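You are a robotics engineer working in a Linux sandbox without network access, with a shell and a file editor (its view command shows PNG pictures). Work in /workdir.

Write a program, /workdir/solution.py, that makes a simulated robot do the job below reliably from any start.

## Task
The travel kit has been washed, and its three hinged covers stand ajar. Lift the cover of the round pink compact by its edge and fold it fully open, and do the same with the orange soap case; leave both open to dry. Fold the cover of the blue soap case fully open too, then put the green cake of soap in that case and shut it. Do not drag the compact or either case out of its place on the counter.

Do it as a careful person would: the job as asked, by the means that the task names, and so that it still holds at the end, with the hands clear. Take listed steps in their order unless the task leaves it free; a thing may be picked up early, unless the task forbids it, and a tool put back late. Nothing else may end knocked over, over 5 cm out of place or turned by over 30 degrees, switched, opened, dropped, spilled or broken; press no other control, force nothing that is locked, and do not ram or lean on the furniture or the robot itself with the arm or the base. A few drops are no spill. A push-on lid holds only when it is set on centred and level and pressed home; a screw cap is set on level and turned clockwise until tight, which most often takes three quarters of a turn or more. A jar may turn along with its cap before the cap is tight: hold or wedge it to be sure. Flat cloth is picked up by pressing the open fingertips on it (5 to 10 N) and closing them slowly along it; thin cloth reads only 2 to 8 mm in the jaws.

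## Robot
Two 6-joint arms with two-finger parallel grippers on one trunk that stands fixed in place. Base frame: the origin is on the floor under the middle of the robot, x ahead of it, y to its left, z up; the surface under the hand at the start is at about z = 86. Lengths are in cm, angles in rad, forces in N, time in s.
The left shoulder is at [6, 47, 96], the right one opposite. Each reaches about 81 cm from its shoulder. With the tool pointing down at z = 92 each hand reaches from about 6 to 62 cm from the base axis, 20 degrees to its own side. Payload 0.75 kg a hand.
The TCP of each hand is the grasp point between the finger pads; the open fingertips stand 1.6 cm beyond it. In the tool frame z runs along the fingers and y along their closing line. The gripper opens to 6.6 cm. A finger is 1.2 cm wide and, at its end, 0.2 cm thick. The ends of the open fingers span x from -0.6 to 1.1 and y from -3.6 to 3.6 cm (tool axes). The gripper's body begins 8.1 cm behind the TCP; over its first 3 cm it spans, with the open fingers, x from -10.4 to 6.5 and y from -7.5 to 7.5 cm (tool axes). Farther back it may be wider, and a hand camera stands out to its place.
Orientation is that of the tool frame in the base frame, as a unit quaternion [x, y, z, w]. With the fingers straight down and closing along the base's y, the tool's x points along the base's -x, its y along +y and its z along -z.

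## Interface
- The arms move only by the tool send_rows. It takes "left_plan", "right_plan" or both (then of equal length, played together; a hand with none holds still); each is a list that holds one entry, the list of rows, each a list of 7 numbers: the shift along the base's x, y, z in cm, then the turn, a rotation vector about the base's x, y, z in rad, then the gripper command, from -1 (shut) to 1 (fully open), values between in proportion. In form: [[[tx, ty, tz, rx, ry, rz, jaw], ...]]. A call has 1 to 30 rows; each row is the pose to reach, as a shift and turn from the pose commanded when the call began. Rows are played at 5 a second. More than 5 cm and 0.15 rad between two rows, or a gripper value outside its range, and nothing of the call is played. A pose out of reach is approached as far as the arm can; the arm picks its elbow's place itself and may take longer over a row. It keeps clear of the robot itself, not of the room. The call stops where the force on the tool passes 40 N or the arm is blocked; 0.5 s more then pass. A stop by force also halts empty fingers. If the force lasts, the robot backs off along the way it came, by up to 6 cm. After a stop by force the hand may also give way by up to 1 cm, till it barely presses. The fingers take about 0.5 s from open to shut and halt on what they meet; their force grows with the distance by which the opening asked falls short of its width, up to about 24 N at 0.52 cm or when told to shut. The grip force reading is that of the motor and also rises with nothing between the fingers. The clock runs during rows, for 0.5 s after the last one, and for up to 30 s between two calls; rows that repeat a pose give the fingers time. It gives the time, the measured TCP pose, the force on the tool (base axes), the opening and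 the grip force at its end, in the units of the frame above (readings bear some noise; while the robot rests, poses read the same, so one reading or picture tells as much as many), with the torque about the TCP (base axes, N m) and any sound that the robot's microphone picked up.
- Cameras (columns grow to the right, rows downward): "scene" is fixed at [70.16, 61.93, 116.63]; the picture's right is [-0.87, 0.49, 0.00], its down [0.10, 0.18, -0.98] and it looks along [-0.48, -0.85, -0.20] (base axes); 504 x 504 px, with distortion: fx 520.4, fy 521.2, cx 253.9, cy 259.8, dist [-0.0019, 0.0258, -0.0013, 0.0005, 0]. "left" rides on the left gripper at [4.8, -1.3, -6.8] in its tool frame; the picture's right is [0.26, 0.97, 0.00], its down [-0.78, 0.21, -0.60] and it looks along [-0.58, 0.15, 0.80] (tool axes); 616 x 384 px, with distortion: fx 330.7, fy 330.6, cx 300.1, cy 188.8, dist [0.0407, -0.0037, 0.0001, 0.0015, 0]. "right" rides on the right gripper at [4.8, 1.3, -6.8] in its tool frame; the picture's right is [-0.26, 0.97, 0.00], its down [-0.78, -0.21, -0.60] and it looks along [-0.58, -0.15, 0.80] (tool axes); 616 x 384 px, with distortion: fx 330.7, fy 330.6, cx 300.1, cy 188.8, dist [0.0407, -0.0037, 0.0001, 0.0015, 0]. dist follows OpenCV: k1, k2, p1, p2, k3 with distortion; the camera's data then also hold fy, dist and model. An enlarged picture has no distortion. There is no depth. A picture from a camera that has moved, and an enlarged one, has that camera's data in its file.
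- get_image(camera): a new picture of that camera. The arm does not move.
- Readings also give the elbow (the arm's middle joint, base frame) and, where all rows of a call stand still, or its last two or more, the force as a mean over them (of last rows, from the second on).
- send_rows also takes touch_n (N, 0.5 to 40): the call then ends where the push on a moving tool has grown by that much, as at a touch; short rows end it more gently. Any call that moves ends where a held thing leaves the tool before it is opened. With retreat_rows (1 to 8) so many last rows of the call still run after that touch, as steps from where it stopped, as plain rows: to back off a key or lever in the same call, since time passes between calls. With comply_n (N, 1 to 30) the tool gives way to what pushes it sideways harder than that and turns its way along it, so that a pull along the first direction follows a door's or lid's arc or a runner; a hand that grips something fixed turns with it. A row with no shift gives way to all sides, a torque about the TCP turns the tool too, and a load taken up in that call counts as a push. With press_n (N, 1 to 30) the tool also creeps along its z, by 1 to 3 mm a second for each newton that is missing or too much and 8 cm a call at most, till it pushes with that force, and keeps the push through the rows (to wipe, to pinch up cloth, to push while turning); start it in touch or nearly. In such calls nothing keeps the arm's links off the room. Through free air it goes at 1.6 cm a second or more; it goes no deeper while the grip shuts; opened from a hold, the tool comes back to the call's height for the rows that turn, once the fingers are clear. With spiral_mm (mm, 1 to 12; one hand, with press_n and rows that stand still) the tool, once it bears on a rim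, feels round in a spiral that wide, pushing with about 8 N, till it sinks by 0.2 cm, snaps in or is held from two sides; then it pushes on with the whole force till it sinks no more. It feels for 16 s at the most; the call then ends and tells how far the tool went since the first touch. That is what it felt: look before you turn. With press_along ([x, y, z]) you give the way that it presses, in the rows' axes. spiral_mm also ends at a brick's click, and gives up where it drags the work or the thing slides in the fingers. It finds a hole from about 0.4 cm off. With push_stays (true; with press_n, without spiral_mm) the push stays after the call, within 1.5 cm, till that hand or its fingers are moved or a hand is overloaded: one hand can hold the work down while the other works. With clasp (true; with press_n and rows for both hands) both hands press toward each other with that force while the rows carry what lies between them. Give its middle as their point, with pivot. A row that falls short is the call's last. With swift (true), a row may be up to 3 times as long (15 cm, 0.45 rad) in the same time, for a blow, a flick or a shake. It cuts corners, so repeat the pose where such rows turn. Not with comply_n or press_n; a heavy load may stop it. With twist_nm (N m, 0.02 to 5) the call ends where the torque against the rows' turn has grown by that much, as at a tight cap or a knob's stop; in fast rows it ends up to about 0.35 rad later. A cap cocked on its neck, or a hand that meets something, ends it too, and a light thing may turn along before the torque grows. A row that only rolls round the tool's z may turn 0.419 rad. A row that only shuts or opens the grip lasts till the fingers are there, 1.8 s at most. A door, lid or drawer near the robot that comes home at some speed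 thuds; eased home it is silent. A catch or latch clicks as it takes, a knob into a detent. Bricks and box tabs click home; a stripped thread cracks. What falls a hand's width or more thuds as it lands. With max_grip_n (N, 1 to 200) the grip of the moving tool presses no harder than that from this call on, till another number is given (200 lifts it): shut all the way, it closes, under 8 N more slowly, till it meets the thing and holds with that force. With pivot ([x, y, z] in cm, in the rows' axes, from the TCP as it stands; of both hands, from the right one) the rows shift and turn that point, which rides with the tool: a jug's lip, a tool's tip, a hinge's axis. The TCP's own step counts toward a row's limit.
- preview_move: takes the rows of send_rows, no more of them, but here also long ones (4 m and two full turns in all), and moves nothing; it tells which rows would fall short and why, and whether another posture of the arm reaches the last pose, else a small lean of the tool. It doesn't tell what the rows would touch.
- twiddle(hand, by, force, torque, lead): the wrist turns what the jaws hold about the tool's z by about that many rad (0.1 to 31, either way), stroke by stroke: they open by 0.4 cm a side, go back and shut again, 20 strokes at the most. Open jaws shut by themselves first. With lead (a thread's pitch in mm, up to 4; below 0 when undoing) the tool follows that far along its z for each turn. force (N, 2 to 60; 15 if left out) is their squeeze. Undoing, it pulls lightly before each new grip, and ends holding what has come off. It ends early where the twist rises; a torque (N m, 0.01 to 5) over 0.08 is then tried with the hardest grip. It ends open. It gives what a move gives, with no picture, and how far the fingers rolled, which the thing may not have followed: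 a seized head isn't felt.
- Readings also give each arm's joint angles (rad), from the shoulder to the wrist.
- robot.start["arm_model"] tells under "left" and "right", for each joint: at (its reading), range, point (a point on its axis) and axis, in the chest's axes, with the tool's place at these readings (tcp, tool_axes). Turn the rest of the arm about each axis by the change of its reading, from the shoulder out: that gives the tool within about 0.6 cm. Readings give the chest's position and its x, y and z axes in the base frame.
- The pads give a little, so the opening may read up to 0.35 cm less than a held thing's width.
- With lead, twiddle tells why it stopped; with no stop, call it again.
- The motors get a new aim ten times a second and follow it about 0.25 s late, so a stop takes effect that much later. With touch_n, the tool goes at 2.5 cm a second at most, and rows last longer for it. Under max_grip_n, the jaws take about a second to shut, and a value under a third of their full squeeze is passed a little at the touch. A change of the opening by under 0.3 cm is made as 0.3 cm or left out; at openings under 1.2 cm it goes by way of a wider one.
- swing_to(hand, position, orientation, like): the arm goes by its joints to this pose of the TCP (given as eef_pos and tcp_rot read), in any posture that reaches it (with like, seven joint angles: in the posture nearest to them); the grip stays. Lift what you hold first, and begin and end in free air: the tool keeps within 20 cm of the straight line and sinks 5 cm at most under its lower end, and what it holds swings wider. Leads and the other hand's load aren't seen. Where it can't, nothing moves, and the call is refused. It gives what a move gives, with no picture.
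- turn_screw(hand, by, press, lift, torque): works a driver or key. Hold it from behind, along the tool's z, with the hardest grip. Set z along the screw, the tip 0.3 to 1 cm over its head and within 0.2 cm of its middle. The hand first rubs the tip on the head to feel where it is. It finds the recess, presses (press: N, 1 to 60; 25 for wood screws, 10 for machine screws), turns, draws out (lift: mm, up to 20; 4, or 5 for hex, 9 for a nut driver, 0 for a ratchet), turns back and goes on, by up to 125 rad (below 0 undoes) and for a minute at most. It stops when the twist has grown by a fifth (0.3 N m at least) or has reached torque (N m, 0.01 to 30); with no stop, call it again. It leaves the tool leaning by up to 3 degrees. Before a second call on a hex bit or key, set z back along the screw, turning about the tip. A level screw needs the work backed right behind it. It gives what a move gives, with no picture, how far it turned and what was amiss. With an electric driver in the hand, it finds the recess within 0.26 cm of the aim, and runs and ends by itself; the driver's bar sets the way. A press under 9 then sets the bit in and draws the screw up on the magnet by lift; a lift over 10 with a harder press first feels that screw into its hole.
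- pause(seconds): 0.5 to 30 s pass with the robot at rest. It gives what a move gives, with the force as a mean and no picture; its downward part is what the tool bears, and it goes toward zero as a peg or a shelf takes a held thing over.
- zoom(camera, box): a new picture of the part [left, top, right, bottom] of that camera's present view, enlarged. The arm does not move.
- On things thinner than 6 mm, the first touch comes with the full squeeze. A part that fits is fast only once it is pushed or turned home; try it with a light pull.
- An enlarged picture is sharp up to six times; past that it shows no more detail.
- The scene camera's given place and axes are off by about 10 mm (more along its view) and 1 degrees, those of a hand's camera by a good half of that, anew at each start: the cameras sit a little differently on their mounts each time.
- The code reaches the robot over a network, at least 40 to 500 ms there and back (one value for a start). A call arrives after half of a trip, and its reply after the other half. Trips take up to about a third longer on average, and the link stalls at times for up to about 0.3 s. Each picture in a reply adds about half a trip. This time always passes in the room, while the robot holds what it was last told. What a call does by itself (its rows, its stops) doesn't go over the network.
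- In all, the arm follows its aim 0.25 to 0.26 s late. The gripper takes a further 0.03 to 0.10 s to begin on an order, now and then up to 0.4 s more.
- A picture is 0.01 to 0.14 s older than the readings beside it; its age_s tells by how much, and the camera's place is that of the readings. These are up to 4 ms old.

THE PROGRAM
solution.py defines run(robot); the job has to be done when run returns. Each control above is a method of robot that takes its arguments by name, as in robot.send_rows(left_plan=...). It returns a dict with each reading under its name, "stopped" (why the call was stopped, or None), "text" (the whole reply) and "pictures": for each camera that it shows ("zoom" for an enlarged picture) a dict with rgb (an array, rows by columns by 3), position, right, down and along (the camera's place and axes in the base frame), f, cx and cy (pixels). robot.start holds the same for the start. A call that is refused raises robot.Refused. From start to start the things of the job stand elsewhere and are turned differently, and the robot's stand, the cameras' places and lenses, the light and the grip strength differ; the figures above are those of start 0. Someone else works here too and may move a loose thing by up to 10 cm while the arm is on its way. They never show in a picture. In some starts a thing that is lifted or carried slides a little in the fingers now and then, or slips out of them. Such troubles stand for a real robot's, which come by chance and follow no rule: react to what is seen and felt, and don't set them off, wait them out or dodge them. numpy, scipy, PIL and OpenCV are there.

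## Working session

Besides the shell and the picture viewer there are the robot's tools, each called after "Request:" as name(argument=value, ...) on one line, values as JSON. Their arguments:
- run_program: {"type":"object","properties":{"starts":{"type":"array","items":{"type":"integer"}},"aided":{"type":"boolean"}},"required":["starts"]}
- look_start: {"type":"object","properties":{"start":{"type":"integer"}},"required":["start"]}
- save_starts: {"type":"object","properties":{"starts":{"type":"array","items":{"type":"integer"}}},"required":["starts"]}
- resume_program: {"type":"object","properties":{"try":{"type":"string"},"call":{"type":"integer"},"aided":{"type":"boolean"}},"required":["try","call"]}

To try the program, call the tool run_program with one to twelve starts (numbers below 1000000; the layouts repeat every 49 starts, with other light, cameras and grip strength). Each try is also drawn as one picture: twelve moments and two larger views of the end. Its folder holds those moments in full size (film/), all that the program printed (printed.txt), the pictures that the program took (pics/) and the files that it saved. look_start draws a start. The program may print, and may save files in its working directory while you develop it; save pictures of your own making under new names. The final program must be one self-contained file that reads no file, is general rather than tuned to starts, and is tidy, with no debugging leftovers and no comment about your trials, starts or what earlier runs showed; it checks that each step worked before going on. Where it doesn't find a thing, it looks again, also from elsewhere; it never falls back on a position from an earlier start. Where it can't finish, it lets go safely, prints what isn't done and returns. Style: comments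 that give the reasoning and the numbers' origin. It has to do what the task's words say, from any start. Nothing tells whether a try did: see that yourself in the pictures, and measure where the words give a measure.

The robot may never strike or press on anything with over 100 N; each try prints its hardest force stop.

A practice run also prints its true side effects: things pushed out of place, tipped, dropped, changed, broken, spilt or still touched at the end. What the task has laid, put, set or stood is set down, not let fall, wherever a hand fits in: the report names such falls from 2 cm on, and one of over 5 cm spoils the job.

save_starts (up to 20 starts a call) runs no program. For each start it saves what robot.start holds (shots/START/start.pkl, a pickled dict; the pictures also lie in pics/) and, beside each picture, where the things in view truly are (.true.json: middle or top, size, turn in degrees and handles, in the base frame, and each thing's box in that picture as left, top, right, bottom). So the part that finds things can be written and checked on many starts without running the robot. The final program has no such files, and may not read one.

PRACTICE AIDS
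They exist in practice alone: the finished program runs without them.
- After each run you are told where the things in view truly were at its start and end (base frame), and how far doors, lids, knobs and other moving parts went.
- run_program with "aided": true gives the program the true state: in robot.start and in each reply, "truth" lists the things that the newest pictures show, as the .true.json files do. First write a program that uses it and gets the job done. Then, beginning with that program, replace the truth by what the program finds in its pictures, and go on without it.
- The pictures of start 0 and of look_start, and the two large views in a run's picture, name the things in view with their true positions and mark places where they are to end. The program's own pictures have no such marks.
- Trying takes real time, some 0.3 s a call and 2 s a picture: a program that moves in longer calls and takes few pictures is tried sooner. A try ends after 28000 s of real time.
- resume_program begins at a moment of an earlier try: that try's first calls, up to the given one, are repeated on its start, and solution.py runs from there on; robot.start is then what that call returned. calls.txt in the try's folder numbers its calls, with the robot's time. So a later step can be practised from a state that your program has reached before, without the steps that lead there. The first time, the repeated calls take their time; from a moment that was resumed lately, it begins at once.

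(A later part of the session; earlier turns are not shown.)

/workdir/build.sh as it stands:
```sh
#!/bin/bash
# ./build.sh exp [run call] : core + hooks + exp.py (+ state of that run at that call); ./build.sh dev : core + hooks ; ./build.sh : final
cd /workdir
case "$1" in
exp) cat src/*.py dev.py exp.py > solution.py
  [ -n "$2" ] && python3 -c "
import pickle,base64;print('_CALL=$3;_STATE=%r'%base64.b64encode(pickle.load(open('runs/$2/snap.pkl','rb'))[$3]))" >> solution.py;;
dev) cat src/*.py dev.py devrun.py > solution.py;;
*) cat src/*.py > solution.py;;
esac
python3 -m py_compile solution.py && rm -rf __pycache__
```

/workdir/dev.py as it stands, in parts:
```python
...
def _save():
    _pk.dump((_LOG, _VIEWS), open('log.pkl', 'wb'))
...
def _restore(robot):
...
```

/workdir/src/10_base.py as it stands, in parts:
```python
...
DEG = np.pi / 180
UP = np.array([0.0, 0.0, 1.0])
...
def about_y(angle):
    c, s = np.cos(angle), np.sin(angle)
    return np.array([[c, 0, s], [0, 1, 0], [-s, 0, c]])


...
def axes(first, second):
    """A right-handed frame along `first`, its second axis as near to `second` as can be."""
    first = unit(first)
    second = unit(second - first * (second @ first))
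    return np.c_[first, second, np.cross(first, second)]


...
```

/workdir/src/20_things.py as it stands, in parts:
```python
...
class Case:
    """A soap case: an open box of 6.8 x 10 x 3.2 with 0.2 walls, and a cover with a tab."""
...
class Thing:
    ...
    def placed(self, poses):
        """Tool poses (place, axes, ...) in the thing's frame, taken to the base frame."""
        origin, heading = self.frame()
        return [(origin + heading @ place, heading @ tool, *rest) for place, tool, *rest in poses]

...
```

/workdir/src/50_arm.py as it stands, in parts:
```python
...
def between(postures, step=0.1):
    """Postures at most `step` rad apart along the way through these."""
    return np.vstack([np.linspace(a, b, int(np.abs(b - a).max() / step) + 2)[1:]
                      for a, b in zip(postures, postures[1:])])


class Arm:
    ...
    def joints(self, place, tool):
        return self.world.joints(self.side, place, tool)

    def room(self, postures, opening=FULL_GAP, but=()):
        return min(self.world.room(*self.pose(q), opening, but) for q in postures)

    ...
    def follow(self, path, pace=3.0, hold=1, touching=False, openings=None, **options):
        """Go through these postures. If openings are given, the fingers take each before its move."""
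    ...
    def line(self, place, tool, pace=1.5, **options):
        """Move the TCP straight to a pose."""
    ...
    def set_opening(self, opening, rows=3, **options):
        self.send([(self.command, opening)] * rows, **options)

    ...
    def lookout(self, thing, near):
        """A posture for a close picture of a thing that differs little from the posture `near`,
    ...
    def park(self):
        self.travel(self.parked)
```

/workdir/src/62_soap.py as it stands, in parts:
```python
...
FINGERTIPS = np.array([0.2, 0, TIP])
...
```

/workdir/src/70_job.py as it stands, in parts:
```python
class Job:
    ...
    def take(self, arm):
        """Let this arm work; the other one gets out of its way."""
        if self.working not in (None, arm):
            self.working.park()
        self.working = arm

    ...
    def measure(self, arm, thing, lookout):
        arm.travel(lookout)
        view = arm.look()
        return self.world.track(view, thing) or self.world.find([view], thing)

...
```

```bash
cd /workdir; cat src/60_open.py src/62_soap.py src/70_job.py
```

```text
# ---------------------------------------------------------------- opening a cover
# The hinges are stiffer than the bases are heavy: a cover that is simply lifted tips its base.
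# So one hand does both jobs. The shut fingers go in from the side; the lower one holds the base
# down by its rim, and the upper one lifts the cover by its edge as they spread. The hand rolls
# so that neither finger slides on what it touches, for a sliding finger would drag the base.


class Stroke(NamedTuple):
    """One spreading of the fingers, on the +y side of a thing's frame."""
    held: tuple  # where the lower finger presses on the base
    lifted: tuple  # where the upper finger meets the cover's edge, from the hinge in the cover's frame
    backs: tuple  # how far behind their tips the two fingers touch
    across: tuple  # and where: 0.5 in their middle, 1 at their edge nearest the hinge
    until: float  # the greatest cover angle (degrees)
    bearings: range  # from where the hand may come (degrees): 0 is the front, 90 the side
    steady: float = 0  # up to this opening the hand does not roll


# A case takes two strokes: its slit is only wide enough at the front, and from there the fingers
# cannot spread all the way. The figures come from the shapes: the shut fingers pass the slit with
# 3 mm to spare, and the gripper's wide rail stays as high over the counter as can be. From the
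# front, the lower finger is braced against the wall, so the upper one may slide on the cover.
STROKES = {Case: [Stroke((-3.2, 0, 3.2), (-7.45, 0, 0.07), (1.2, 3.6), (0.5, 0.5), 62, range(0, 19, 6)),
                  Stroke((-3.0, 4.4, 3.2), (-6.55, 4.55, 0), (1.05, 2.85), (1, 0.55), 66, range(21, 71, 7)),
                  Stroke((-2.6, 4.7, 3.2), (-6.2, 4.85, 0), (0.9, 2.65), (1, 0.65), 62, range(70, 106, 5)),
                  Stroke((-3.2, 0, 3.2), (-2, 0, 0), (2.9, 0), (0.5, 0.5), 180, range(0, 7, 6), 4.2),
                  Stroke((-3.2, 1.2, 3.2), (-2, 0, 0), (2.9, 0), (1, 0.5), 180, range(14, 57, 7), 4.2),
                  Stroke((-1.9, 4.8, 3.2), (-4.3, 5, 0), (1.4, 3.4), (1, 1), 180, range(26, 125, 7)),
                  Stroke((-2.1, 4.8, 3.2), (-4.7, 5, 0), (1.2, 4.2), (1, 1), 180, range(26, 125, 7))],
           Compact: [Stroke((-1.2, 2.5, 1.0), (-4.0, 3.45, 0), (0, 2.4), (1, 1), 180, range(32, 100, 6))]}
APPROACH = 4.0  # the fingers go in and out along their own axis by this far
PRELOAD = 0.7  # the hand is told to go this far into the rim: about 5 N with its soft joints
OVERSHOOT = 0.3  # the fingers open this much past the hinge's stop, to cover their error of place


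@cache
def spread_poses(shape, stroke, flank, upper, bearing):
    """Poses (place, tool axes, opening, cover angle) of a stroke in the thing's frame. `flank` is
    the side (+-y) that it works on and `upper` the finger (+-y) that lifts."""
    held = np.array(stroke.held) * [1, flank, 1]
    toward = np.array([-np.cos(bearing), flank * np.sin(bearing), 0.8])
    angles = np.arange(10, 170, 2) * DEG
    chords = np.array([shape.hinge + about_y(a) @ (np.array(stroke.lifted) * [1, flank, 1]) - held for a in angles])

    def contact(lifting, opening):
        high, low, _, outer = finger_section(stroke.backs[lifting])
        return np.array([(high + low) / 2 + (high - low) * (stroke.across[lifting] - 0.5) * upper * flank,
                         upper * (2 * lifting - 1) * (opening / 2 + outer), TIP - stroke.backs[lifting]])

    def pose(opening, angle):
        # The span between the fingers' contacts is the chord from the held place to the lifted one.
        span = contact(1, max(opening, stroke.steady)) - contact(0, max(opening, stroke.steady))
        reached = np.interp(np.linalg.norm(span), np.linalg.norm(chords, axis=1), angles)
        chord = np.array([np.interp(reached, angles, part) for part in chords.T])
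        tool = axes(chord, toward) @ axes(span, -UP).T
        angle = reached if opening > stroke.steady or not stroke.steady else angle
        place = held - tool @ contact(0, opening)
        # Where another part of the finger gets to the cover first, the cover is farther on.
        finger = both_fingers(FINGER, opening)[upper < 0] @ tool.T + place
        while from_cover(shape, finger, angle).min() < -0.05:
            angle += DEG
        return place, tool, opening, angle

    def poses(openings):
        found = [pose(0.0, 20 * DEG)]
        for opening in openings:
            found.append(pose(opening, found[-1][3]))
        return found

    # The gripper cannot step by under 0.3 cm, nor stop between shut and 1.2 cm.
    _, _, openings, results = zip(*poses(np.linspace(1.3, FULL_GAP, 15)))
    last = np.interp(min(stroke.until * DEG, shape.full_open), results, openings)
    last = min(last + OVERSHOOT * (stroke.until * DEG > shape.full_open), FULL_GAP)
    return poses(np.linspace(1.3, last, int((last - 1.3) / 0.36) + 1))


def backed_off(pose, distance):
    place, tool, *rest = pose
    return (place - distance * tool[:, 2], tool, *rest)


def opening_choices(thing):
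    """Strokes that fit under the cover as it stands, each from its widest opening that leaves a
    good slit (or else from shut), with that slit and its cost: a stroke off the middle turns the base."""
    def slit(place, tool, opening, angle):
        fingers = np.vstack(both_fingers(FINGER, opening)) @ tool.T + place
        return from_cover(thing.shape, fingers, thing.pose[3]).min() if angle < thing.pose[3] else 0.0

    for stroke in STROKES[thing.shape]:
        if stroke.until * DEG > thing.pose[3] + 15 * DEG:
            for flank, upper, bearing in product((1, -1), (1, -1), stroke.bearings):
                poses = spread_poses(thing.shape, stroke, flank, upper, bearing * DEG)
                while len(poses) > 3 and slit(*poses[1]) > 0.45:
                    poses = poses[1:]
                if slit(*poses[0]) > 0.15:
                    yield poses, shortfall(slit(*poses[0]), 0.6) + 0.06 * stroke.held[1], (STROKES[thing.shape].index(stroke), flank, upper, bearing, slit(*poses[0]))


def plan_opening(world, arms, thing):
    """The arm, lookout and poses that open a cover further with the most room to spare."""
    plans = []
    for stroke, own_cost, info in opening_choices(thing):
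        poses = thing.placed([backed_off(stroke[0], APPROACH), *stroke, backed_off((*stroke[-1][:2], 0, 0), APPROACH)])
        for arm in arms:
            postures = np.array([arm.joints(place, tool) for place, tool, _, _ in poses])
            jerk = np.abs(np.diff(postures[1:-1], axis=0)).max()
            cost = own_cost + posture_cost(postures) + 0.2 * jerk
            if cost < np.inf and jerk < 0.8:
                room = min(world.room(*pose[:3], but=[thing]) for pose in poses[:3] + poses[4:-2:2] + poses[-2:])
                if room > 0:
                    plans.append((cost + 3 * shortfall(room, SAFE_ROOM), arm, postures[0], stroke, info + (room, postures[:, 2].min() - CRANK, jerk)))
    complete = []
    for cost, arm, entry, stroke, info in sorted(plans, key=lambda plan: plan[0])[:10]:
        extra, lookout = arm.lookout(thing, entry)
        if lookout is not None:
            complete.append((cost + extra, arm, lookout, stroke, info + (extra,)))
    if not complete:
        raise GiveUp(f"no hand can get at the cover of {thing.name} {len(plans)}")
    return min(complete, key=lambda plan: plan[0])[1:]


# ---------------------------------------------------------------- moving the soap
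# The soap is gripped across its width. The hand may pitch freely about the closing line, which
# lets it reach far; what it pitches or rolls between taking and leaving the soap tilts the soap.

GRIP_HEIGHT = 1.5  # fingertips just over the soap's middle, so that it hangs low in the case
RELEASE_GAP = 5.55  # the soap's 5.2 and a little
CARRY_HEIGHT = 4.3  # of the soap's underside: over the rim, but low in case it slips out
FINGERTIPS = np.array([0.2, 0, TIP])


class Hold(NamedTuple):
    """A way to have the fingers across the soap, or across the case: tool axes in that frame."""
    cost: float
    pitch: float
    tool: np.ndarray


class Carry(NamedTuple):
    cost: float
    arm: Arm
    take: np.ndarray
    target: Thing
    leave: np.ndarray


def tips_at(height, tool):
    return height * UP - tool @ FINGERTIPS, tool


def holds(arm, thing):
    """The ways in which an arm can get at the soap or into the case, and back out."""
    world, found = arm.world, []
    height, opening, rolls = (GRIP_HEIGHT, FULL_GAP, [0]) if thing.shape is Soap else (3, RELEASE_GAP, range(-32, 33, 8))
    for flip, pitch, roll in product((90, -90), range(-48, 49, 8), rolls):
        tool = about_y(roll * DEG) @ about_z(flip * DEG) @ about_y(np.pi - pitch * DEG)
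        poses = thing.placed([tips_at(height, tool), backed_off(tips_at(height, tool), APPROACH)])
        cost = posture_cost(np.array([arm.joints(*pose) for pose in poses]))
        room = min(world.room(*pose, opening, [world.soap, thing]) for pose in poses) if cost < np.inf else 0
        if room > 0:
            # Slanting fingers get less deep into the case, which leaves the soap a longer fall.
            found.append(Hold(cost + 2 * shortfall(room, 2) + (pitch / 90) ** 2 + (roll / 18) ** 2, pitch, tool))
    return found


def carries(arm, takes, target, leaves):
    """Pairs of holds, the cheapest first. The soap may come down tilted by 16 degrees end to end."""
    return sorted((Carry(take.cost + leave.cost + ((take.pitch - leave.pitch) / 25) ** 2, arm, take.tool, target, leave.tool)
                   for take in takes for leave in leaves if abs(take.pitch - leave.pitch) <= 16),
                  key=lambda carry: carry.cost)


def release_pose(target, soap, tool):
    """The lowest pose in which the held soap (points in the tool frame) can be let go: on the
    counter, or else with neither it nor the opened fingers touching the case."""
    soap = soap @ tool.T
    middle = (soap.min(0) + soap.max(0)) / 2
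    if target.shape is Soap:
        return target.placed([(-np.r_[middle[:2], soap[:, 2].min()], tool)])[0]
    fingers = np.vstack(both_fingers(finger_points(np.arange(0, 5, 0.15), 3), RELEASE_GAP)) @ tool.T
    for height, aside in product(np.arange(1.6, 6, 0.1), (0, 0.15, -0.15, 0.3, -0.3)):
        place = np.array([aside, 0, height]) - middle
        if Case.base_distance(fingers + place).min() > 0 and Case.base_distance(soap + place).min() > 0.1:
            break
    return target.placed([(place, tool)])[0]


def raised(place, tool, soap):
    """This pose lifted till the held soap is at the height for carrying."""
    return place + (COUNTER + CARRY_HEIGHT - (soap @ tool.T + place)[:, 2].min()) * UP, tool


def carry_route(arm, start, goal, soap):
    """Postures that carry the soap between two poses, round the open covers or else over them."""
    swing = turn_vector(goal[1] @ start[1].T)
    along = unit((goal[0] - start[0]) * [1, 1, 0] + 1e-6)
    aside = np.cross(UP, along)
    detours = [[start[0] + side * aside, goal[0] + side * aside + past * along]
               for side in (4, -4, 8, -8, 12, -12) for past in (0, -5)]
    points = np.vstack([soap, hand_points(RELEASE_GAP)])
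    for detour in [[], *detours, [start[0] + 7 * UP, goal[0] + 7 * UP]]:
        places = np.vstack([start[0], between([start[0], *detour, goal[0]], 2.0)])
        poses = [(place, turn(k / (len(places) - 1) * swing) @ start[1]) for k, place in enumerate(places)]
        postures = np.array([arm.joints(*pose) for pose in poses])
        if joint_margin(postures) > -0.05 and np.abs(np.diff(postures, axis=0)).max() < 0.8:
            rooms = [arm.world.clearance(points @ tool.T + place, [arm.world.soap]) for place, tool in poses]
            if min(rooms) > min(rooms[0], rooms[-1], 1.0) - 0.3:
                return postures
    return None


def first_workable(choices):
    """The first of these carries that has a route, with a lookout for measuring the soap."""
    for carry in choices[:12]:
        arm, grip = carry.arm, tips_at(GRIP_HEIGHT, carry.take)
        soap = (Soap.base - grip[0]) @ grip[1]
        start, goal = arm.world.soap.placed([grip])[0], release_pose(carry.target, soap, carry.leave)
        if carry_route(arm, raised(*start, soap), raised(*goal, soap), soap) is not None:
            lookout = arm.lookout(arm.world.soap, arm.joints(*backed_off(start, APPROACH)))[1]
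            if lookout is not None:
                return carry, lookout
    return None


def plan_soap(world, arms):
    """A carry of the soap into the blue case; or, if that is awkward, to a spot on the counter from
    which it is easier: nearer the other arm, lying another way or clear of a cover."""
    takes = {arm: holds(arm, world.soap) for arm in arms}
    leaves = {arm: holds(arm, world.blue) for arm in arms}
    direct = first_workable(sorted((c for arm in arms for c in carries(arm, takes[arm], world.blue, leaves[arm])),
                                   key=lambda carry: carry.cost))
    best = min((hold.cost for arm in arms for hold in leaves[arm]), default=np.inf)
    if direct and direct[0].cost < best + 1.2:
        return direct
    grid = np.array(list(product(np.arange(22, 46, 4), np.arange(-16, 17, 4))))
    for spot in sorted(grid.tolist(), key=lambda spot: np.linalg.norm(spot - world.soap.pose[:2])):
        target = copy(world.soap)
        if world.clearance(Soap.base * [0, 0, 1] + [*spot, COUNTER], [world.soap]) < 7:
            continue
        for heading in np.arange(0, 180, 30) * DEG:
            target.pose = np.r_[spot, heading, 0]
            there = {arm: holds(arm, target) for arm in arms}
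            if any(c.cost < best + 0.5 for arm in arms for c in carries(arm, there[arm], world.blue, leaves[arm])[:1]):
                plan = first_workable(sorted((c for arm in arms for c in carries(arm, takes[arm], target, there[arm])),
                                             key=lambda carry: carry.cost))
                if plan:
                    return plan
    if not direct:
        raise GiveUp("no hand can take the soap to the blue case")
    return direct


class Job:
    def __init__(self, robot):
        self.robot, self.world = robot, World()
        self.arms = [Arm(robot, self.world, side) for side in SIDES]
        self.working = None

    def take(self, arm):
        """Let this arm work; the other one gets out of its way."""
        if self.working not in (None, arm):
            self.working.park()
        self.working = arm

    def survey(self):
        """Calibrate the cameras and find all four things from six pictures of the counter."""
        views = []
        for arm in self.arms:
            arm.park()
        for arm in self.arms:
            self.take(arm)
            near = -SIDES[arm.side]
            own = [arm.look_down_on(np.array([43, near * y, COUNTER]), 44) for y in (18, 1, -16)]
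            any(self.world.learn_mount(view) for view in own)
            views += own
        for thing in self.world.things:
            self.world.find(views, thing)

    def measure(self, arm, thing, lookout):
        arm.travel(lookout)
        view = arm.look()
        return self.world.track(view, thing) or self.world.find([view], thing)

    def spread(self, arm, thing, stroke):
        poses = thing.placed(stroke)
        place, tool, opening, _ = poses[0]
        arm.set_opening(opening)
        arm.follow(between([arm.aim, arm.joints(place - APPROACH * tool[:, 2], tool)], 0.3), pace=2)
        arm.line(place - 1.5 * tool[:, 2] + 0.15 * UP, tool)
        arm.settle()
        arm.line(place + 0.15 * UP, tool, pace=0.7)
        arm.line(place - PRELOAD * UP, tool, touching=True)
        for place, tool, opening, _ in poses[1:]:
            arm.follow([arm.joints(place - PRELOAD * UP, tool)], openings=[opening], touching=True)
            if arm.gap < opening - 0.25:  # the cover is at its stop, or a finger has caught
                break
        arm.follow([arm.joints(place, tool)], openings=[0], touching=True)
        arm.line(place - APPROACH * tool[:, 2], tool)
        self.world.reset(thing, [*thing.pose[:3], min(stroke[-1][3], thing.shape.full_open)], NEW_SPREAD / 2)

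    def open_cover(self, thing):
        for _ in range(3):
            arm, lookout, stroke, info = plan_opening(self.world, self.arms, thing)
            print('plan', arm.side, np.round(info, 2))
            self.take(arm)
            ok = self.measure(arm, thing, lookout)
            self.spread(arm, thing, stroke)
            arm.travel(lookout)
            arm.set_opening(FULL_GAP)
            ok = self.measure(arm, thing, lookout)
            if thing.pose[3] > thing.shape.full_open - 6 * DEG:
                break

    def soap_in_hand(self, arm, grip):
        """Where the soap truly sits in the hand (the TCP's pose in its frame), from a picture."""
        view, (place, tool) = arm.look(), arm.pose()
        heading = tool @ grip[1].T
        spread = np.zeros((7, 7))
        spread[:3, :3] = tool @ np.diag([0.7, 0.15, 0.5]) ** 2 @ tool.T
        spread[3:6, 3:6] = tool @ np.diag(np.array([5, 12, 3]) * DEG) ** 2 @ tool.T
        spread[6, 6] = 1
        origin = place - heading @ grip[0]
        fit = Fit(view, self.world.soap, origin, heading, 0, spread, reaches=(40, 28, 18, 12, 8, 5, 5))
        print('in hand q %.2f seen %.2f' % (fit.quality, fit.seen), fit.change[:3] @ tool, fit.change[3:6] @ tool / DEG)
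        _overlay(view, fit.solids, 'hand')
        heading = turn(fit.change[3:6]) @ heading
        return ((place - origin - fit.change[:3]) @ heading, heading.T @ tool), view

    def carry(self, carry):
        arm, world = carry.arm, self.world
        grip = tips_at(GRIP_HEIGHT, carry.take)
        (place, tool), = world.soap.placed([grip])
        arm.follow(between([arm.aim, arm.joints(place - APPROACH * tool[:, 2], tool)], 0.3), pace=2)
        arm.line(place - 2 * tool[:, 2], tool)
        arm.settle()
        arm.line(place, tool, pace=0.7)
        arm.settle()
        arm.set_opening(0, rows=4, max_grip_n=15)
        print('gap', arm.gap)
        self.soap_in_hand(arm, grip)
        soap = (Soap.base - grip[0]) @ grip[1]
        start = raised(place, tool, soap)
        goal = raised(*release_pose(carry.target, soap, carry.leave), soap)
        arm.line(*start)
        arm.follow(carry_route(arm, start, goal, soap), pace=2)
        arm.settle()
        grip, view = self.soap_in_hand(arm, grip)
        soap = (Soap.base - grip[0]) @ grip[1]
        place, tool = release_pose(carry.target, soap, carry.leave)
        arm.line(place + UP, tool, pace=0.7)
        arm.settle()
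        arm.line(place, tool, pace=0.5)
        arm.follow([arm.aim], openings=[RELEASE_GAP], touching=True)
        arm.follow([arm.aim], openings=[RELEASE_GAP - 0.3], touching=True)
        arm.line(place + 1.5 * UP, tool)
        arm.line(place + 1.5 * UP - APPROACH * tool[:, 2], tool)
        arm.set_opening(FULL_GAP, max_grip_n=200)
        world.reset(world.soap, [*carry.target.pose[:3], 0], NEW_SPREAD / 3)

    def put_soap_in(self):
        carry, lookout = plan_soap(self.world, self.arms)
        self.take(carry.arm)
        self.measure(carry.arm, self.world.soap, lookout)
        self.carry(carry)
        lookout = carry.arm.lookout(self.world.blue, carry.arm.aim)[1]
        self.measure(carry.arm, self.world.blue, lookout)
        self.measure(carry.arm, self.world.soap, lookout)
```

```bash
cd /workdir; cat dev.py; echo ------; cat exp.py; echo ------; cat exp_full.py; echo -----; cat tplan.py tsoap.py
```

```text
# ======== development hooks
import pickle as _pk, time as _time
np.set_printoptions(precision=2, suppress=True, linewidth=200)
_LOG = []; _VIEWS = []; _T = {}; _N = [0]; _VERB = [False]; _JOB = []
def _truth_of(th):
    if th.pose is None or not _T.get('t'): return None
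    nb = {Case: 'soap case', Compact: 'powder compact', Soap: 'cake of soap'}[th.shape]
    nl = {Case: 'soap case lid', Compact: 'compact lid', Soap: None}[th.shape]
    bs = [t for t in _T['t'] if t['name'] == nb]
    if not bs: return None
    b = min(bs, key=lambda t: np.hypot(*(np.array(t['centre'][:2]) - th.pose[:2])))
    ls = [t for t in _T['t'] if t['name'] == nl]
    a = min(ls, key=lambda t: np.linalg.norm(np.array(t['pivot']) - b['centre']))['now'] if ls else 0
    return [*b['centre'], b['yaw'], b['tilt'], a]
def _merge(new):
    old = _T.get('t') or []
    key = lambda t: np.array(t.get('pivot', t['centre'])[:2])
    keep = []
    for o in old:
        same = [n for n in new if n['name'] == o['name']]
        if not same or (o['name'].startswith('soap case') and len(same) < 2 and np.linalg.norm(key(same[0]) - key(o)) > 10.5): keep.append(o)
    _T['t'] = list(new) + keep
class _Robot:
    def __init__(s, r): s.r = r; s.start = r.start; s.Refused = r.Refused; _T['t'] = r.start.get('truth')
    def __getattr__(s, n):
        def call(**k):
            r = getattr(s.r, n)(**k); _N[0] += 1
            if r.get('truth'): _merge(r['truth'])
            if n == 'get_image': _T['pic'] = r['pictures'][k['camera']]
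            if r.get('stopped'): print('  #%d STOP' % _N[0], r['stopped'])
            snd = [l for l in r['text'].split('\n') if 'sound' in l.lower() or 'heard' in l.lower()]
            if snd: print('  #%d' % _N[0], snd)
            return r
        return call
_follow = Arm.follow
def _f(s, path, *a, **k):
    try: _follow(s, path, *a, **k)
    finally:
        _LOG.append((_N[0], s.side, s.aim.copy(), s.command.copy(), s.q.copy(), s.forwards.copy(), k.get('touching', False), s.extra_lag.copy()))
        if _VERB[0]:
            e = forward(s.side, s.q)[0] - forward(s.side, s.aim)[0]
            print('#%d e%s' % (_N[0], np.round(e * 10).astype(int)), 'gap %.1f/%.1f' % (s.gap, s.opening), 'F%s' % np.round(s.reply[s.side + '_wrist_force']).astype(int), 'g%.0f' % s.reply[s.side + '_gripper_force'], *[' '.join('%g' % v for v in _truth_of(t) or []) + ' |' for t in _VERB[0]])
Arm.follow = _f
_look = Arm.look
def _l(s):
    v = _look(s); v.n = _N[0]; _VIEWS.append(dict(n=_N[0], side=s.side, gap=v.gap, pic={**_T['pic'], 'rgb': None}, truth=_T['t'], state=s.world.state.copy(), poses=[t.pose for t in s.world.things])); v.rgb = _T['pic']['rgb']; v.k = len(_VIEWS) - 1
    return v
Arm.look = _l
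_track = World.track
def _t(s, view, th):
    before = th.pose.copy(); f = _track(s, view, th)
    if view.k >= 6:
        print(' #%d view %d' % (view.n, view.k), th.name[4:], 'q %.2f seen %.2f' % (f.quality, f.seen) if f else 'LOST', 'est', np.r_[th.pose[:2], th.pose[2:] / DEG - [90, 0]], 'chg', f.change[:3] if f else '', 'true', _truth_of(th))
        im = np.ascontiguousarray(view.rgb[..., ::-1]); o, h = th.frame()
        for u in view.pixels(view.outline([x @ h.T + o for x in th.solids(th.pose[3])])[0]):
            if abs(u).max() < 2000: cv2.circle(im, tuple(np.round(u).astype(int)), 1, (0, 255, 255), -1)
        cv2.imwrite('ov%02d_%s.jpg' % (view.k, th.name.split()[1]), im)
    return f
World.track = _t
def _save():
    _pk.dump((_LOG, _VIEWS), open('log.pkl', 'wb'))
def _overlay(view, solids, tag):
    im = np.ascontiguousarray(view.rgb[..., ::-1])
    for u in view.pixels(view.outline(solids)[0]):
        if abs(u).max() < 2000: cv2.circle(im, tuple(np.round(u).astype(int)), 1, (0, 255, 255), -1)
    cv2.imwrite('ov%02d_%s.jpg' % (view.k, tag), im)
_SNAP = {}
def _snap():
    J = _JOB[0]; W = J.world
    _SNAP[_N[0]] = _pk.dumps((W.state, W.spread, [t.pose for t in W.things], [{k: v for k, v in a.__dict__.items() if k not in ('robot', 'world', 'reply')} for a in J.arms], None if J.working is None else J.working.side, _T['t']))
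    _pk.dump(_SNAP, open('snap.pkl', 'wb'))
_measure = Job.measure
def _m(s, *a, **k):
    r = _measure(s, *a, **k); _snap(); return r
Job.measure = _m
def _restore(robot):
    import base64
    r = _Robot(robot); st, sp, poses, arms, w, _T['t'] = _pk.loads(base64.b64decode(_STATE)); _N[0] = _CALL
    class R: start = {s + '_joint angles': [0] * 7 for s in SIDES} | {s + '_finger_gap': 0 for s in SIDES}
    J = Job(R); J.robot = r; _JOB.append(J); J.world.state, J.world.spread = st, sp; _VIEWS.extend([None] * 50)
    for t, p in zip(J.world.things, poses): t.pose = p
    for a, d in zip(J.arms, arms):
        a.__dict__.update(d); a.robot = r
        if a.side == w: J.working = a
    return J
------
def run(robot):
    try:
        J = Job(_Robot(robot)); _JOB.append(J); J.survey()
        for t in J.world.things[:3]:
            _VERB[0] = [t]
            J.open_cover(t)
        _VERB[0] = [J.world.soap, J.world.blue]
        J.put_soap_in()
    finally: _save()
------
def run(robot):
    try:
        J = Job(_Robot(robot)); _JOB.append(J); J.survey()
        for t in J.world.things[:3]:
            _VERB[0] = [t]
            J.open_cover(t)
        _VERB[0] = [J.world.soap, J.world.blue]
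        J.put_soap_in()
    finally: _save()
-----
import pickle,sys,time,glob
exec(''.join(open(f).read() for f in sorted(glob.glob('src/*.py'))))
np.set_printoptions(precision=2,suppress=True,linewidth=200)
L=pickle.load(open('layouts.pkl','rb'))
class R: start=pickle.load(open('shots/0/start.pkl','rb'))
for s in [int(a) for a in sys.argv[1:]]:
    J=Job(R);W=J.world;o=L[s];line='%2d'%s
    for k,a in(('compact',50),('orange',29.8),('blue',29.8),('soap',0)): W.reset(getattr(W,k),[*o[k][:2],(o[k][2]+90)*DEG,a*DEG])
    for th in W.things[:3]:
        while th.pose[3]<th.shape.full_open:
            try: arm,lk,st,info=plan_opening(W,J.arms,th)
            except GiveUp as e:
                line+=' | %s FAIL at %.0f %s'%(th.name[4],th.pose[3]/DEG,str(e)[-3:])
                th.pose[3]=66*DEG if th.pose[3]<0.6 else th.shape.full_open;continue
            line+=' | %s%d%+d%+d b%d'%(arm.side[0],*info[:4])+(' r%.1f'%info[5])*int(info[5]<2)+(' s%.2f'%info[4])*int(info[4]<0.25)+(' e%.2f'%info[6])*int(info[6]<0.7)+(' j%.1f'%info[7])*int(info[7]>0.5)+(' x%.1f'%info[8])*int(info[8]>0.15);th.pose[3]=min(st[-1][3],th.shape.full_open)
    print(line,flush=True)
import pickle,sys,time,glob
exec(''.join(open(f).read() for f in sorted(glob.glob('src/*.py'))))
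np.set_printoptions(precision=2,suppress=True,linewidth=200)
L=pickle.load(open('layouts.pkl','rb'))
class R: start=pickle.load(open('shots/0/start.pkl','rb'))
def pr(t): return 'p%.0f r%.0f'%(np.arcsin(-t[2,0]/np.hypot(t[2,0],t[2,2]))/DEG,np.arcsin(abs(t[2,1]))/DEG)
for s in [int(a) for a in sys.argv[1:]]:
    J=Job(R);W=J.world;o=L[s];t=time.time();line='%d'%s
    for k,a in(('compact',125),('orange',130),('blue',130),('soap',0)): W.reset(getattr(W,k),[*o[k][:2],(o[k][2]+90)*DEG,a*DEG])
    try:
      for _ in range(3):
        c,lk=plan_soap(W,J.arms);g=tips_at(GRIP_HEIGHT,c.take);soap=(Soap.base-g[0])@g[1];p,T=release_pose(c.target,soap,c.leave);z=(soap@T.T+p)[:,2]
        line+=' | %s c%.1f %s > %s h%.1f'%(c.arm.side[0],c.cost,pr(c.take),pr(c.leave),(z.min()+z.max())/2-86)
        if c.target is W.blue: break
        line+=' via %.0f %.0f'%tuple(c.target.pose[:2]);W.reset(W.soap,c.target.pose)
    except GiveUp as e: line+=' FAIL'
    print(line,'%.0fs'%(time.time()-t),flush=True)
```

View /workdir/v/m.png

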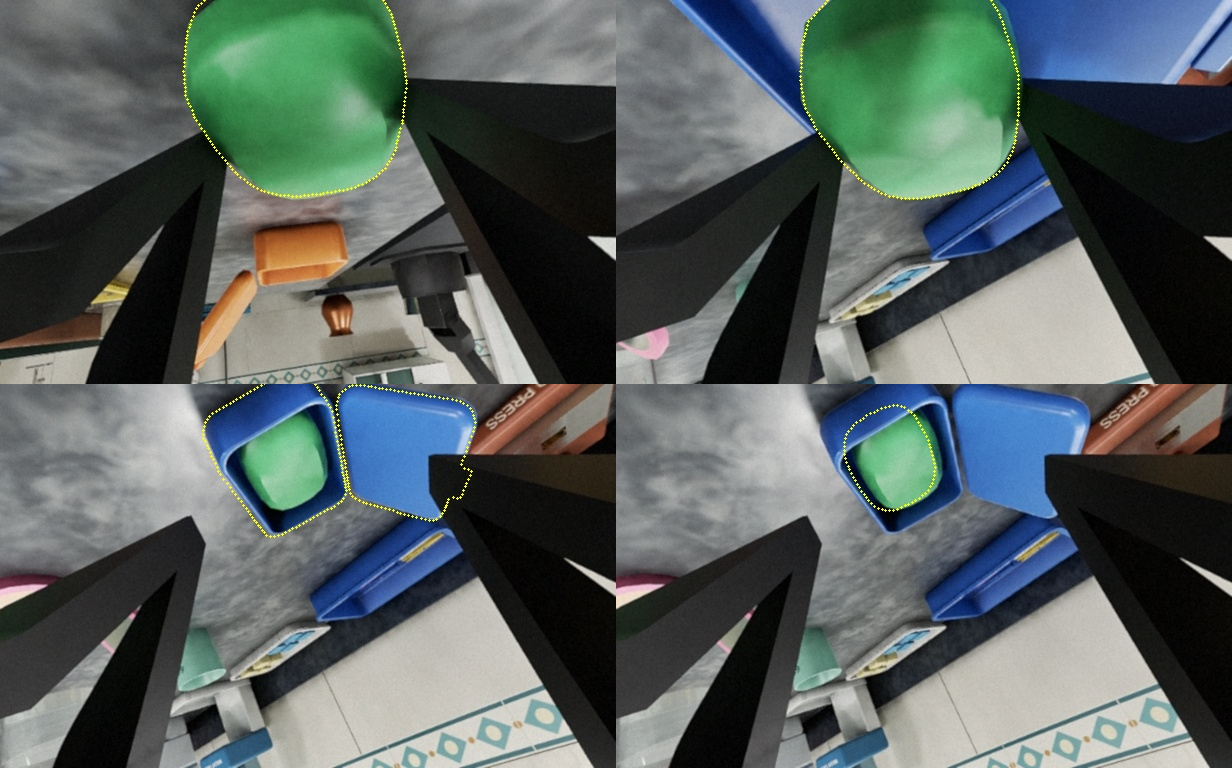

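```bash
cd /workdir; tail -30 runs/015_start0/printed.txt; tail -8 runs/015_start0/calls.txt; python3 -c "
import pickle
L=pickle.load(open('layouts.pkl','rb'))
import numpy as np
for s in range(49):
    o=L[s]; b=o['blue']
    # hinge heading relative to direction from each shoulder
    out=[]
    for sy in (47,-47):
        d=np.array(b[:2])-[6,sy]; rel=((b[2]+90)-np.degrees(np.arctan2(d[1],d[0]))+180)%360-180
        out.append('%3.0fcm %4.0f'%(np.linalg.norm(d),rel))
    print(s,np.round(b[:2]),'%4.0f'%b[2],'|',' | '.join(out),'| soap',np.round(o['soap'][:2]),'cmp',np.round(o['compact'][:2]))
"
```

```text
#143 e[-2  1 -1] gap 0.0/0.0 F[-1  0 -9] g19 56.8 -5.9 87.6 -30 0 130 |
#144 e[ 0  0 -1] gap 0.0/0.0 F[18 21 -2] g19 56.8 -5.9 87.6 -30 0 130 |
#145 e[ 1  1 -2] gap 0.0/0.0 F[11 17 -4] g19 56.8 -5.9 87.6 -30 0 130 |
#147 e[ 0  1 -2] gap 6.6/6.6 F[11 16 -5] g0 56.8 -5.9 87.6 -30 0 130 |
 #148 view 15 blue case q 0.70 seen 0.86 est [ 56.99  -6.56 -31.15 129.9 ] chg [-0.04  0.25  0.04] true [56.8, -5.9, 87.6, -30.0, 0, 130.0]
#151 e[-1 -1 -3] gap 6.6/6.6 F[-3  2  4] g0 37.7 -12.3 87.3 107 0 0 | 56.8 -5.9 87.6 -30 0 130 |
 #152 view 16 soap q 0.85 seen 1.00 est [ 37.81 -12.87 107.29   0.  ] chg [ 0.14 -0.08 -0.01] true [37.7, -12.3, 87.3, 107.0, 0, 0]
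#153 e[ 0 -2  0] gap 6.6/6.6 F[-14 -10   0] g0 37.7 -12.3 87.3 107 0 0 | 56.8 -5.9 87.6 -30 0 130 |
#154 e[ 1 -1  1] gap 6.6/6.6 F[4 2 7] g0 37.7 -12.3 87.3 107 0 0 | 56.8 -5.9 87.6 -30 0 130 |
#155 e[0 0 1] gap 6.6/6.6 F[3 0 6] g0 37.7 -12.3 87.3 107 0 0 | 56.8 -5.9 87.6 -30 0 130 |
gap 5.08
in hand q 0.63 seen 0.57 [-0.09 -0.06  0.04] [-0.43 -4.4   4.61]
#158 e[-1 -1 -3] gap 5.1/0.0 F[  0   0 -10] g15 37.5 -12.4 91.1 107 0 0 | 56.8 -5.9 87.6 -30 0 130 |
#160 e[-3  1 -4] gap 5.1/0.0 F[-23 -28  -6] g14 56.8 -5.4 91.6 -31 16 0 | 56.8 -5.9 87.6 -30 0 130 |
#161 e[-2  1 -3] gap 5.1/0.0 F[-25 -27  -6] g14 56.9 -5.4 91.7 -31 16 0 | 56.8 -5.9 87.6 -30 0 130 |
#162 e[0 2 6] gap 5.1/0.0 F[-5 -6 -7] g14 57.1 -5.4 92.5 -31 17 0 | 56.8 -5.9 87.6 -30 0 130 |
in hand q 0.51 seen 0.59 [-0.29 -0.    0.33] [ 0.47 -5.44 -1.02]
  #164 STOP stopped in row 4 (right hand): the force on the tool passed its limit at 40 N (the readings are from after the stop); the commanded pose is now the measured one
#165 e[ 1  6 18] gap 5.1/0.0 F[21 24  0] g14 56.9 -4.8 92.4 -30 18 0 | 56.8 -5.9 87.6 -30 0 130 |
#166 e[0 5 7] gap 5.1/0.0 F[10 13  4] g14 56.8 -5 91.3 -31 18 0 | 56.8 -5.9 87.6 -30 0 130 |
#167 e[0 2 3] gap 5.1/0.0 F[ 9 10  2] g14 56.8 -5.2 90.9 -31 17 0 | 56.8 -5.9 87.6 -30 0 130 |
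#168 e[1 2 7] gap 5.1/0.0 F[ 9 10  4] g14 56.9 -5.2 90.3 -31 17 0 | 56.8 -5.9 87.6 -30 0 130 |
#169 e[1 2 5] gap 5.6/5.5 F[10 13  4] g0 56.8 -5.2 87.7 -29 0 0 | 57 -5.4 87.6 -28 0 126.8 |
#170 e[1 2 5] gap 5.3/5.2 F[-3 -2  0] g0 56.8 -5.2 87.7 -29 0 0 | 57 -5.4 87.6 -28 0 126.8 |
#171 e[ 2  1 21] gap 5.3/5.2 F[ -2  -2 -10] g0 56.8 -5.2 87.7 -29 0 0 | 57 -5.4 87.6 -28 0 126.8 |
#172 e[ 1  1 18] gap 5.3/5.2 F[25 28  2] g0 56.8 -5.2 87.7 -29 0 0 | 57 -5.4 87.6 -28 0 126.8 |
#174 e[-1  1 14] gap 6.6/6.6 F[-3 -6 -8] g0 56.8 -5.2 87.7 -29 0 0 | 57 -5.4 87.6 -28 0 126.8 |
 #175 view 19 blue case q 0.72 seen 0.75 est [ 57.13  -6.3  -30.21 129.09] chg [ 0.16  0.44 -0.03] true [57.0, -5.4, 87.6, -28.0, 0, 126.8]
#176 e[-1  1 15] gap 6.6/6.6 F[-4 -8 -9] g0 56.8 -5.2 87.7 -29 0 0 | 57 -5.4 87.6 -28 0 126.8 |
 #177 view 20 soap LOST est [ 57.    -6.54 -31.03   0.  ] chg  true [56.8, -5.2, 87.7, -29.0, 0, 0]
170 318.6 s send_rows
171 320.1 s send_rows
172 321.6 s send_rows
173 323.1 s send_rows
174 324.9 s send_rows
175 325.0 s get_image
176 326.5 s send_rows
177 326.7 s get_image
0 [57. -6.]  -30 |  73cm  106 |  65cm   21 | soap [ 38. -12.] cmp [ 46. -25.]
1 [56.  4.] -142 |  66cm  -12 |  72cm  -97 | soap [ 40. -13.] cmp [ 52. -15.]
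2 [62. 15.]  145 |  64cm  -95 |  83cm -173 | soap [36. 13.] cmp [50.  0.]
3 [50.  4.]   52 |  62cm -173 |  67cm   93 | soap [34. -1.] cmp [ 45. -16.]
4 [ 45. -14.]    6 |  72cm  153 |  51cm   56 | soap [ 24. -27.] cmp [ 45. -31.]
5 [47.  2.]  -91 |  61cm   46 |  64cm  -51 | soap [26.  0.] cmp [ 45. -14.]
6 [58. -3.] -100 |  72cm   33 |  69cm  -50 | soap [ 39. -13.] cmp [ 57. -25.]
7 [58.  1.]  -50 |  69cm   81 |  71cm   -3 | soap [ 37. -10.] cmp [ 50. -14.]
8 [53.  9.]   31 |  61cm  160 |  73cm   71 | soap [35.  2.] cmp [ 45. -16.]
9 [36.  6.] -116 |  50cm   28 |  61cm  -87 | soap [24. -3.] cmp [ 34. -20.]
10 [ 63. -16.] -112 |  84cm   26 |  65cm  -51 | soap [ 42. -23.] cmp [ 51. -30.]
11 [44.  3.]  -65 |  58cm   74 |  63cm  -28 | soap [34. -9.] cmp [ 43. -25.]
12 [52.  1.]  -35 |  65cm  100 |  67cm    9 | soap [37. -4.] cmp [ 50. -16.]
13 [53.  2.] -135 |  65cm   -1 |  68cm  -91 | soap [29. -1.] cmp [ 45. -17.]
14 [42. -7.]  104 |  65cm -110 |  54cm  146 | soap [ 26. -14.] cmp [ 34. -20.]
15 [57. 15.]  113 |  60cm -124 |  80cm  153 | soap [33.  8.] cmp [45. -4.]
16 [39.  0.] -143 |  57cm    2 |  58cm -108 | soap [ 24. -10.] cmp [ 36. -20.]
17 [41. 10.]   81 |  51cm -143 |  67cm  113 | soap [30.  7.] cmp [45. -9.]
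18 [59. 13.]  138 |  63cm  -99 |  80cm  179 | soap [38.  3.] cmp [53.  0.]
19 [48.  6.]  -38 |  59cm   96 |  68cm    1 | soap [24. -4.] cmp [ 45. -14.]
20 [53. -8.]  131 |  72cm  -89 |  61cm -179 | soap [ 39. -13.] cmp [ 50. -20.]
21 [52. 10.]  129 |  59cm -102 |  73cm  168 | soap [33. -6.] cmp [ 46. -15.]
22 [58. 12.]   98 |  63cm -138 |  79cm  139 | soap [45.  8.] cmp [48.  0.]
23 [43.  2.]  -61 |  58cm   80 |  61cm  -24 | soap [22. -6.] cmp [ 45. -17.]
24 [45.  4.] -156 |  58cm  -18 |  64cm -119 | soap [24. -9.] cmp [ 42. -15.]
25 [56.  1.]  153 |  68cm  -75 |  70cm -161 | soap [38. -1.] cmp [ 45. -14.]
26 [60.  3.]  172 |  70cm  -59 |  74cm -141 | soap [ 40. -11.] cmp [ 49. -15.]
27 [38. 12.]  -15 |  48cm  123 |  67cm   14 | soap [23.  6.] cmp [45. -4.]
28 [54.  3.]   93 |  65cm -134 |  69cm  137 | soap [41.  1.] cmp [ 50. -15.]
29 [51.  5.]  -21 |  62cm  113 |  68cm   20 | soap [ 37. -11.] cmp [ 49. -20.]
30 [37. -1.] -149 |  57cm   -2 |  56cm -115 | soap [25. -8.] cmp [ 34. -25.]
31 [52. 10.]  -20 |  59cm  109 |  73cm   19 | soap [33.  7.] cmp [45. -5.]
32 [38. 13.]  174 |  47cm  -49 |  68cm -158 | soap [32. -8.] cmp [ 45. -10.]
33 [57. -9.]   72 |  75cm -151 |  64cm  125 | soap [ 32. -13.] cmp [ 50. -20.]
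34 [55. 15.]    5 |  58cm  128 |  79cm   43 | soap [34.  0.] cmp [45. -5.]
35 [41. -3.] -136 |  61cm    9 |  56cm  -97 | soap [ 31. -15.] cmp [ 33. -25.]
36 [49. -3.] -166 |  66cm  -27 |  61cm -121 | soap [ 34. -12.] cmp [ 45. -24.]
37 [37.  0.]   62 |  56cm -152 |  56cm   96 | soap [ 24. -11.] cmp [ 33. -20.]
38 [46.  1.]   68 |  61cm -153 |  63cm  108 | soap [23. -8.] cmp [ 45. -13.]
39 [43. -9.]   94 |  67cm -119 |  53cm  138 | soap [ 23. -16.] cmp [ 38. -20.]
40 [54.  3.]   42 |  65cm  174 |  70cm   86 | soap [ 34. -11.] cmp [ 49. -15.]
41 [47. -4.]   33 |  65cm  174 |  59cm   76 | soap [ 29. -12.] cmp [ 41. -20.]
42 [53. -3.]  175 |  69cm  -48 |  64cm -138 | soap [37. -5.] cmp [ 45. -23.]
43 [53. 12.]   65 |  58cm -169 |  76cm  103 | soap [35.  8.] cmp [45. -9.]
44 [46.  1.] -138 |  61cm    1 |  63cm  -98 | soap [27. -5.] cmp [ 36. -20.]
45 [ 60. -10.]  -88 |  79cm   49 |  66cm  -32 | soap [ 37. -22.] cmp [ 51. -25.]
46 [52. 11.]    0 |  59cm  128 |  74cm   39 | soap [32.  8.] cmp [ 45. -10.]
47 [54.  7.]  170 |  62cm  -60 |  73cm -149 | soap [ 41. -11.] cmp [ 50. -13.]
48 [58. 10.]   69 |  64cm -166 |  77cm  111 | soap [41. -7.] cmp [ 52. -10.]
```

```bash
cd /workdir; cat > exp.py <<'EOF'
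def run(robot):
    try:
        J = _restore(robot); W = J.world; b = W.blue
        L, R = J.arms
        _VERB[0] = [b]
        R.in_step = False
        R.park()
        J.take(L)
        el = 25 * DEG
        z = np.array([-0.35 * np.cos(el), -0.94 * np.cos(el), -np.sin(el)])
        a = axes(z, UP); tool = np.c_[a[:, 1], np.cross(z / np.linalg.norm(z), a[:, 1]), a[:, 0]]
        def at(th, out=0.0):
            c = Case.hinge + about_y(th * DEG) @ np.array([-5.8, 3.2, 1.12 + 0.3 + out])
            return b.placed([(c - tool @ FINGERTIPS, tool)])[0]
        for th in (130, 100, 70, 40): print(L.joints(*at(th)), W.room(*at(th), 0, [b]))
        p, T = at(130, 1.0)
        lk = L.lookout(b, L.joints(p - 5 * T[:, 2], T))[1]
        J.measure(L, b, lk)
        L.set_opening(0)
        L.follow(between([L.aim, L.joints(p - 5 * T[:, 2], T)], 0.3), pace=2)
        L.line(p, T)
        for th in range(130, 20, -8):
            L.line(*at(th), touching=True)
    finally: _save()
EOF
./build.sh exp 015_start0 175
```

```text
(no output)
```

Request:
resume_program(try="015_start0", call=175, aided=true)

```text
start 0: the program crashed; ended at 334 s after 4 calls; force stops 1, the hardest at 40 N; side effects: none; picture: runs/016_start0/film.png
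truly, at the start (base frame, cm): compact lid middle [47.8, -25.0, 90.0], turned to 50.0 degrees (shut 0.0, open 125.0); soap case lid middle [57.1, -5.5, 91.5], turned to 29.8 degrees (shut 0.0, open 130.0); soap case lid middle [37.0, 8.0, 91.5], turned to 29.8 degrees (shut 0.0, open 130.0); cake of soap middle [37.7, -12.3, 87.3], turned 107.0 degrees; soap case middle [56.8, -6.1, 87.6], turned -30.0 degrees; soap case middle [36.3, 8.0, 87.6], turned -90.0 degrees; powder compact middle [46.3, -25.0, 86.5], turned -90.0 degrees; press stud middle [56.6, 16.5, 86.7], turned -96.0 degrees; press stud middle [56.5, 19.2, 86.7], turned -100.0 degrees; press stud middle [56.8, 21.8, 86.7], turned -88.0 degrees; press stud middle [59.1, 16.6, 86.7], turned -91.0 degrees; stud tray middle [58.9, 18.0, 86.7], turned -90.0 degrees; press stud middle [59.1, 19.4, 86.7], turned -100.0 degrees; press stud middle [59.2, 21.9, 86.7], turned -99.0 degrees; tailor chalk middle [54.9, 30.9, 86.3], turned 20.0 degrees; measuring jug middle [56.2, -50.0, 93.2], turned -60.0 degrees
truly, at the end (base frame, cm): compact lid middle [53.4, -23.5, 89.8], turned to 124.9 degrees (shut 0.0, open 125.0); soap case lid middle [59.8, -0.2, 91.7], turned to 126.8 degrees (shut 0.0, open 130.0); soap case lid middle [42.3, 7.9, 91.6], turned to 129.8 degrees (shut 0.0, open 130.0); cake of soap middle [56.8, -5.2, 87.7], turned -29.0 degrees; soap case middle [57.0, -5.4, 87.6], turned -28.0 degrees; measuring jug middle [56.2, -50.0, 93.2], turned -60.0 degrees; powder compact middle [47.7, -24.4, 86.5], turned -81.0 degrees; leather tab middle [56.9, 55.0, 86.2], turned -86.0 degrees; tailor chalk middle [54.9, 30.9, 86.3], turned 20.0 degrees; folded glasses middle [53.2, -72.0, 88.1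], turned -85.0 degrees
truly, parts that move: compact lid turns from 0 (shut) to 125 (open) degrees: 50 at the start, 49.9 to 125 on the way, 124.9 at the end; soap case lid turns from 0 (shut) to 130 (open) degrees: 29.8 at the start, 29.8 to 61.7 on the way, 61.6 at the end; soap case lid turns from 0 (shut) to 130 (open) degrees: 29.8 at the start, 29.8 to 29.8 on the way, 29.8 at the end; peg jaw turns from 0 (shut) to 22 (open) degrees: -0 at the start, -0 to -0 on the way, -0 at the end; soap case lid turns from 0 (shut) to 130 (open) degrees: 29.8 at the start, 29.8 to 29.8 on the way, 29.8 at the end; soap case lid turns from 0 (shut) to 130 (open) degrees: 38 at the start, 38 to 129.8 on the way, 129.8 at the end; soap case lid turns from 0 (shut) to 130 (open) degrees: 47.9 at the start, 47.9 to 47.9 on the way, 47.9 at the end; soap case lid turns from 0 (shut) to 130 (open) degrees: 54.8 at the start, 54.8 to 62.5 on the way, 62.5 at the end
#178 e[ 0  1 -1] gap 6.6/6.6 F[12  2  8] g0 57 -5.4 87.6 -28 0 126.8 |
#179 e[ 0  1 -1] gap 6.6/6.6 F[10  1  7] g0 57 -5.4 87.6 -28 0 126.8 |
[0.62 0.66 1.4  1.78 0.28 1.23] 0.8956623949639777
[0.67 0.64 1.36 1.57 0.23 1.47] 0.2052456204995916
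[0.73 0.65 1.33 1.4  0.18 1.66] -0.47212597072356954
[0.78 0.69 1.3  1.4  0.13 1.68] -0.4627784012521252
Traceback (most recent call last):
  File "solution.py", line 1365, in run
    J.measure(L, b, lk)
    ~~~~~~~~~^^^^^^^^^^
  File "solution.py", line 1336, in _m
    r = _measure(s, *a, **k); _snap(); return r
  File "solution.py", line 1173, in measure
    arm.travel(lookout)
    ~~~~~~~~~~^^^^^^^^^
  File "solution.py", line 845, in travel
    corners = [q + (share * (self.parked - q) - [0, lift, 0, 0, 0, 0]) * [0, 1, 1, 0, 0, 0] for q in (self.aim, goal)]
                             ~~~~~~~~~~~~^~~
TypeError: unsupported operand type(s) for -: 'float' and 'NoneType'
```

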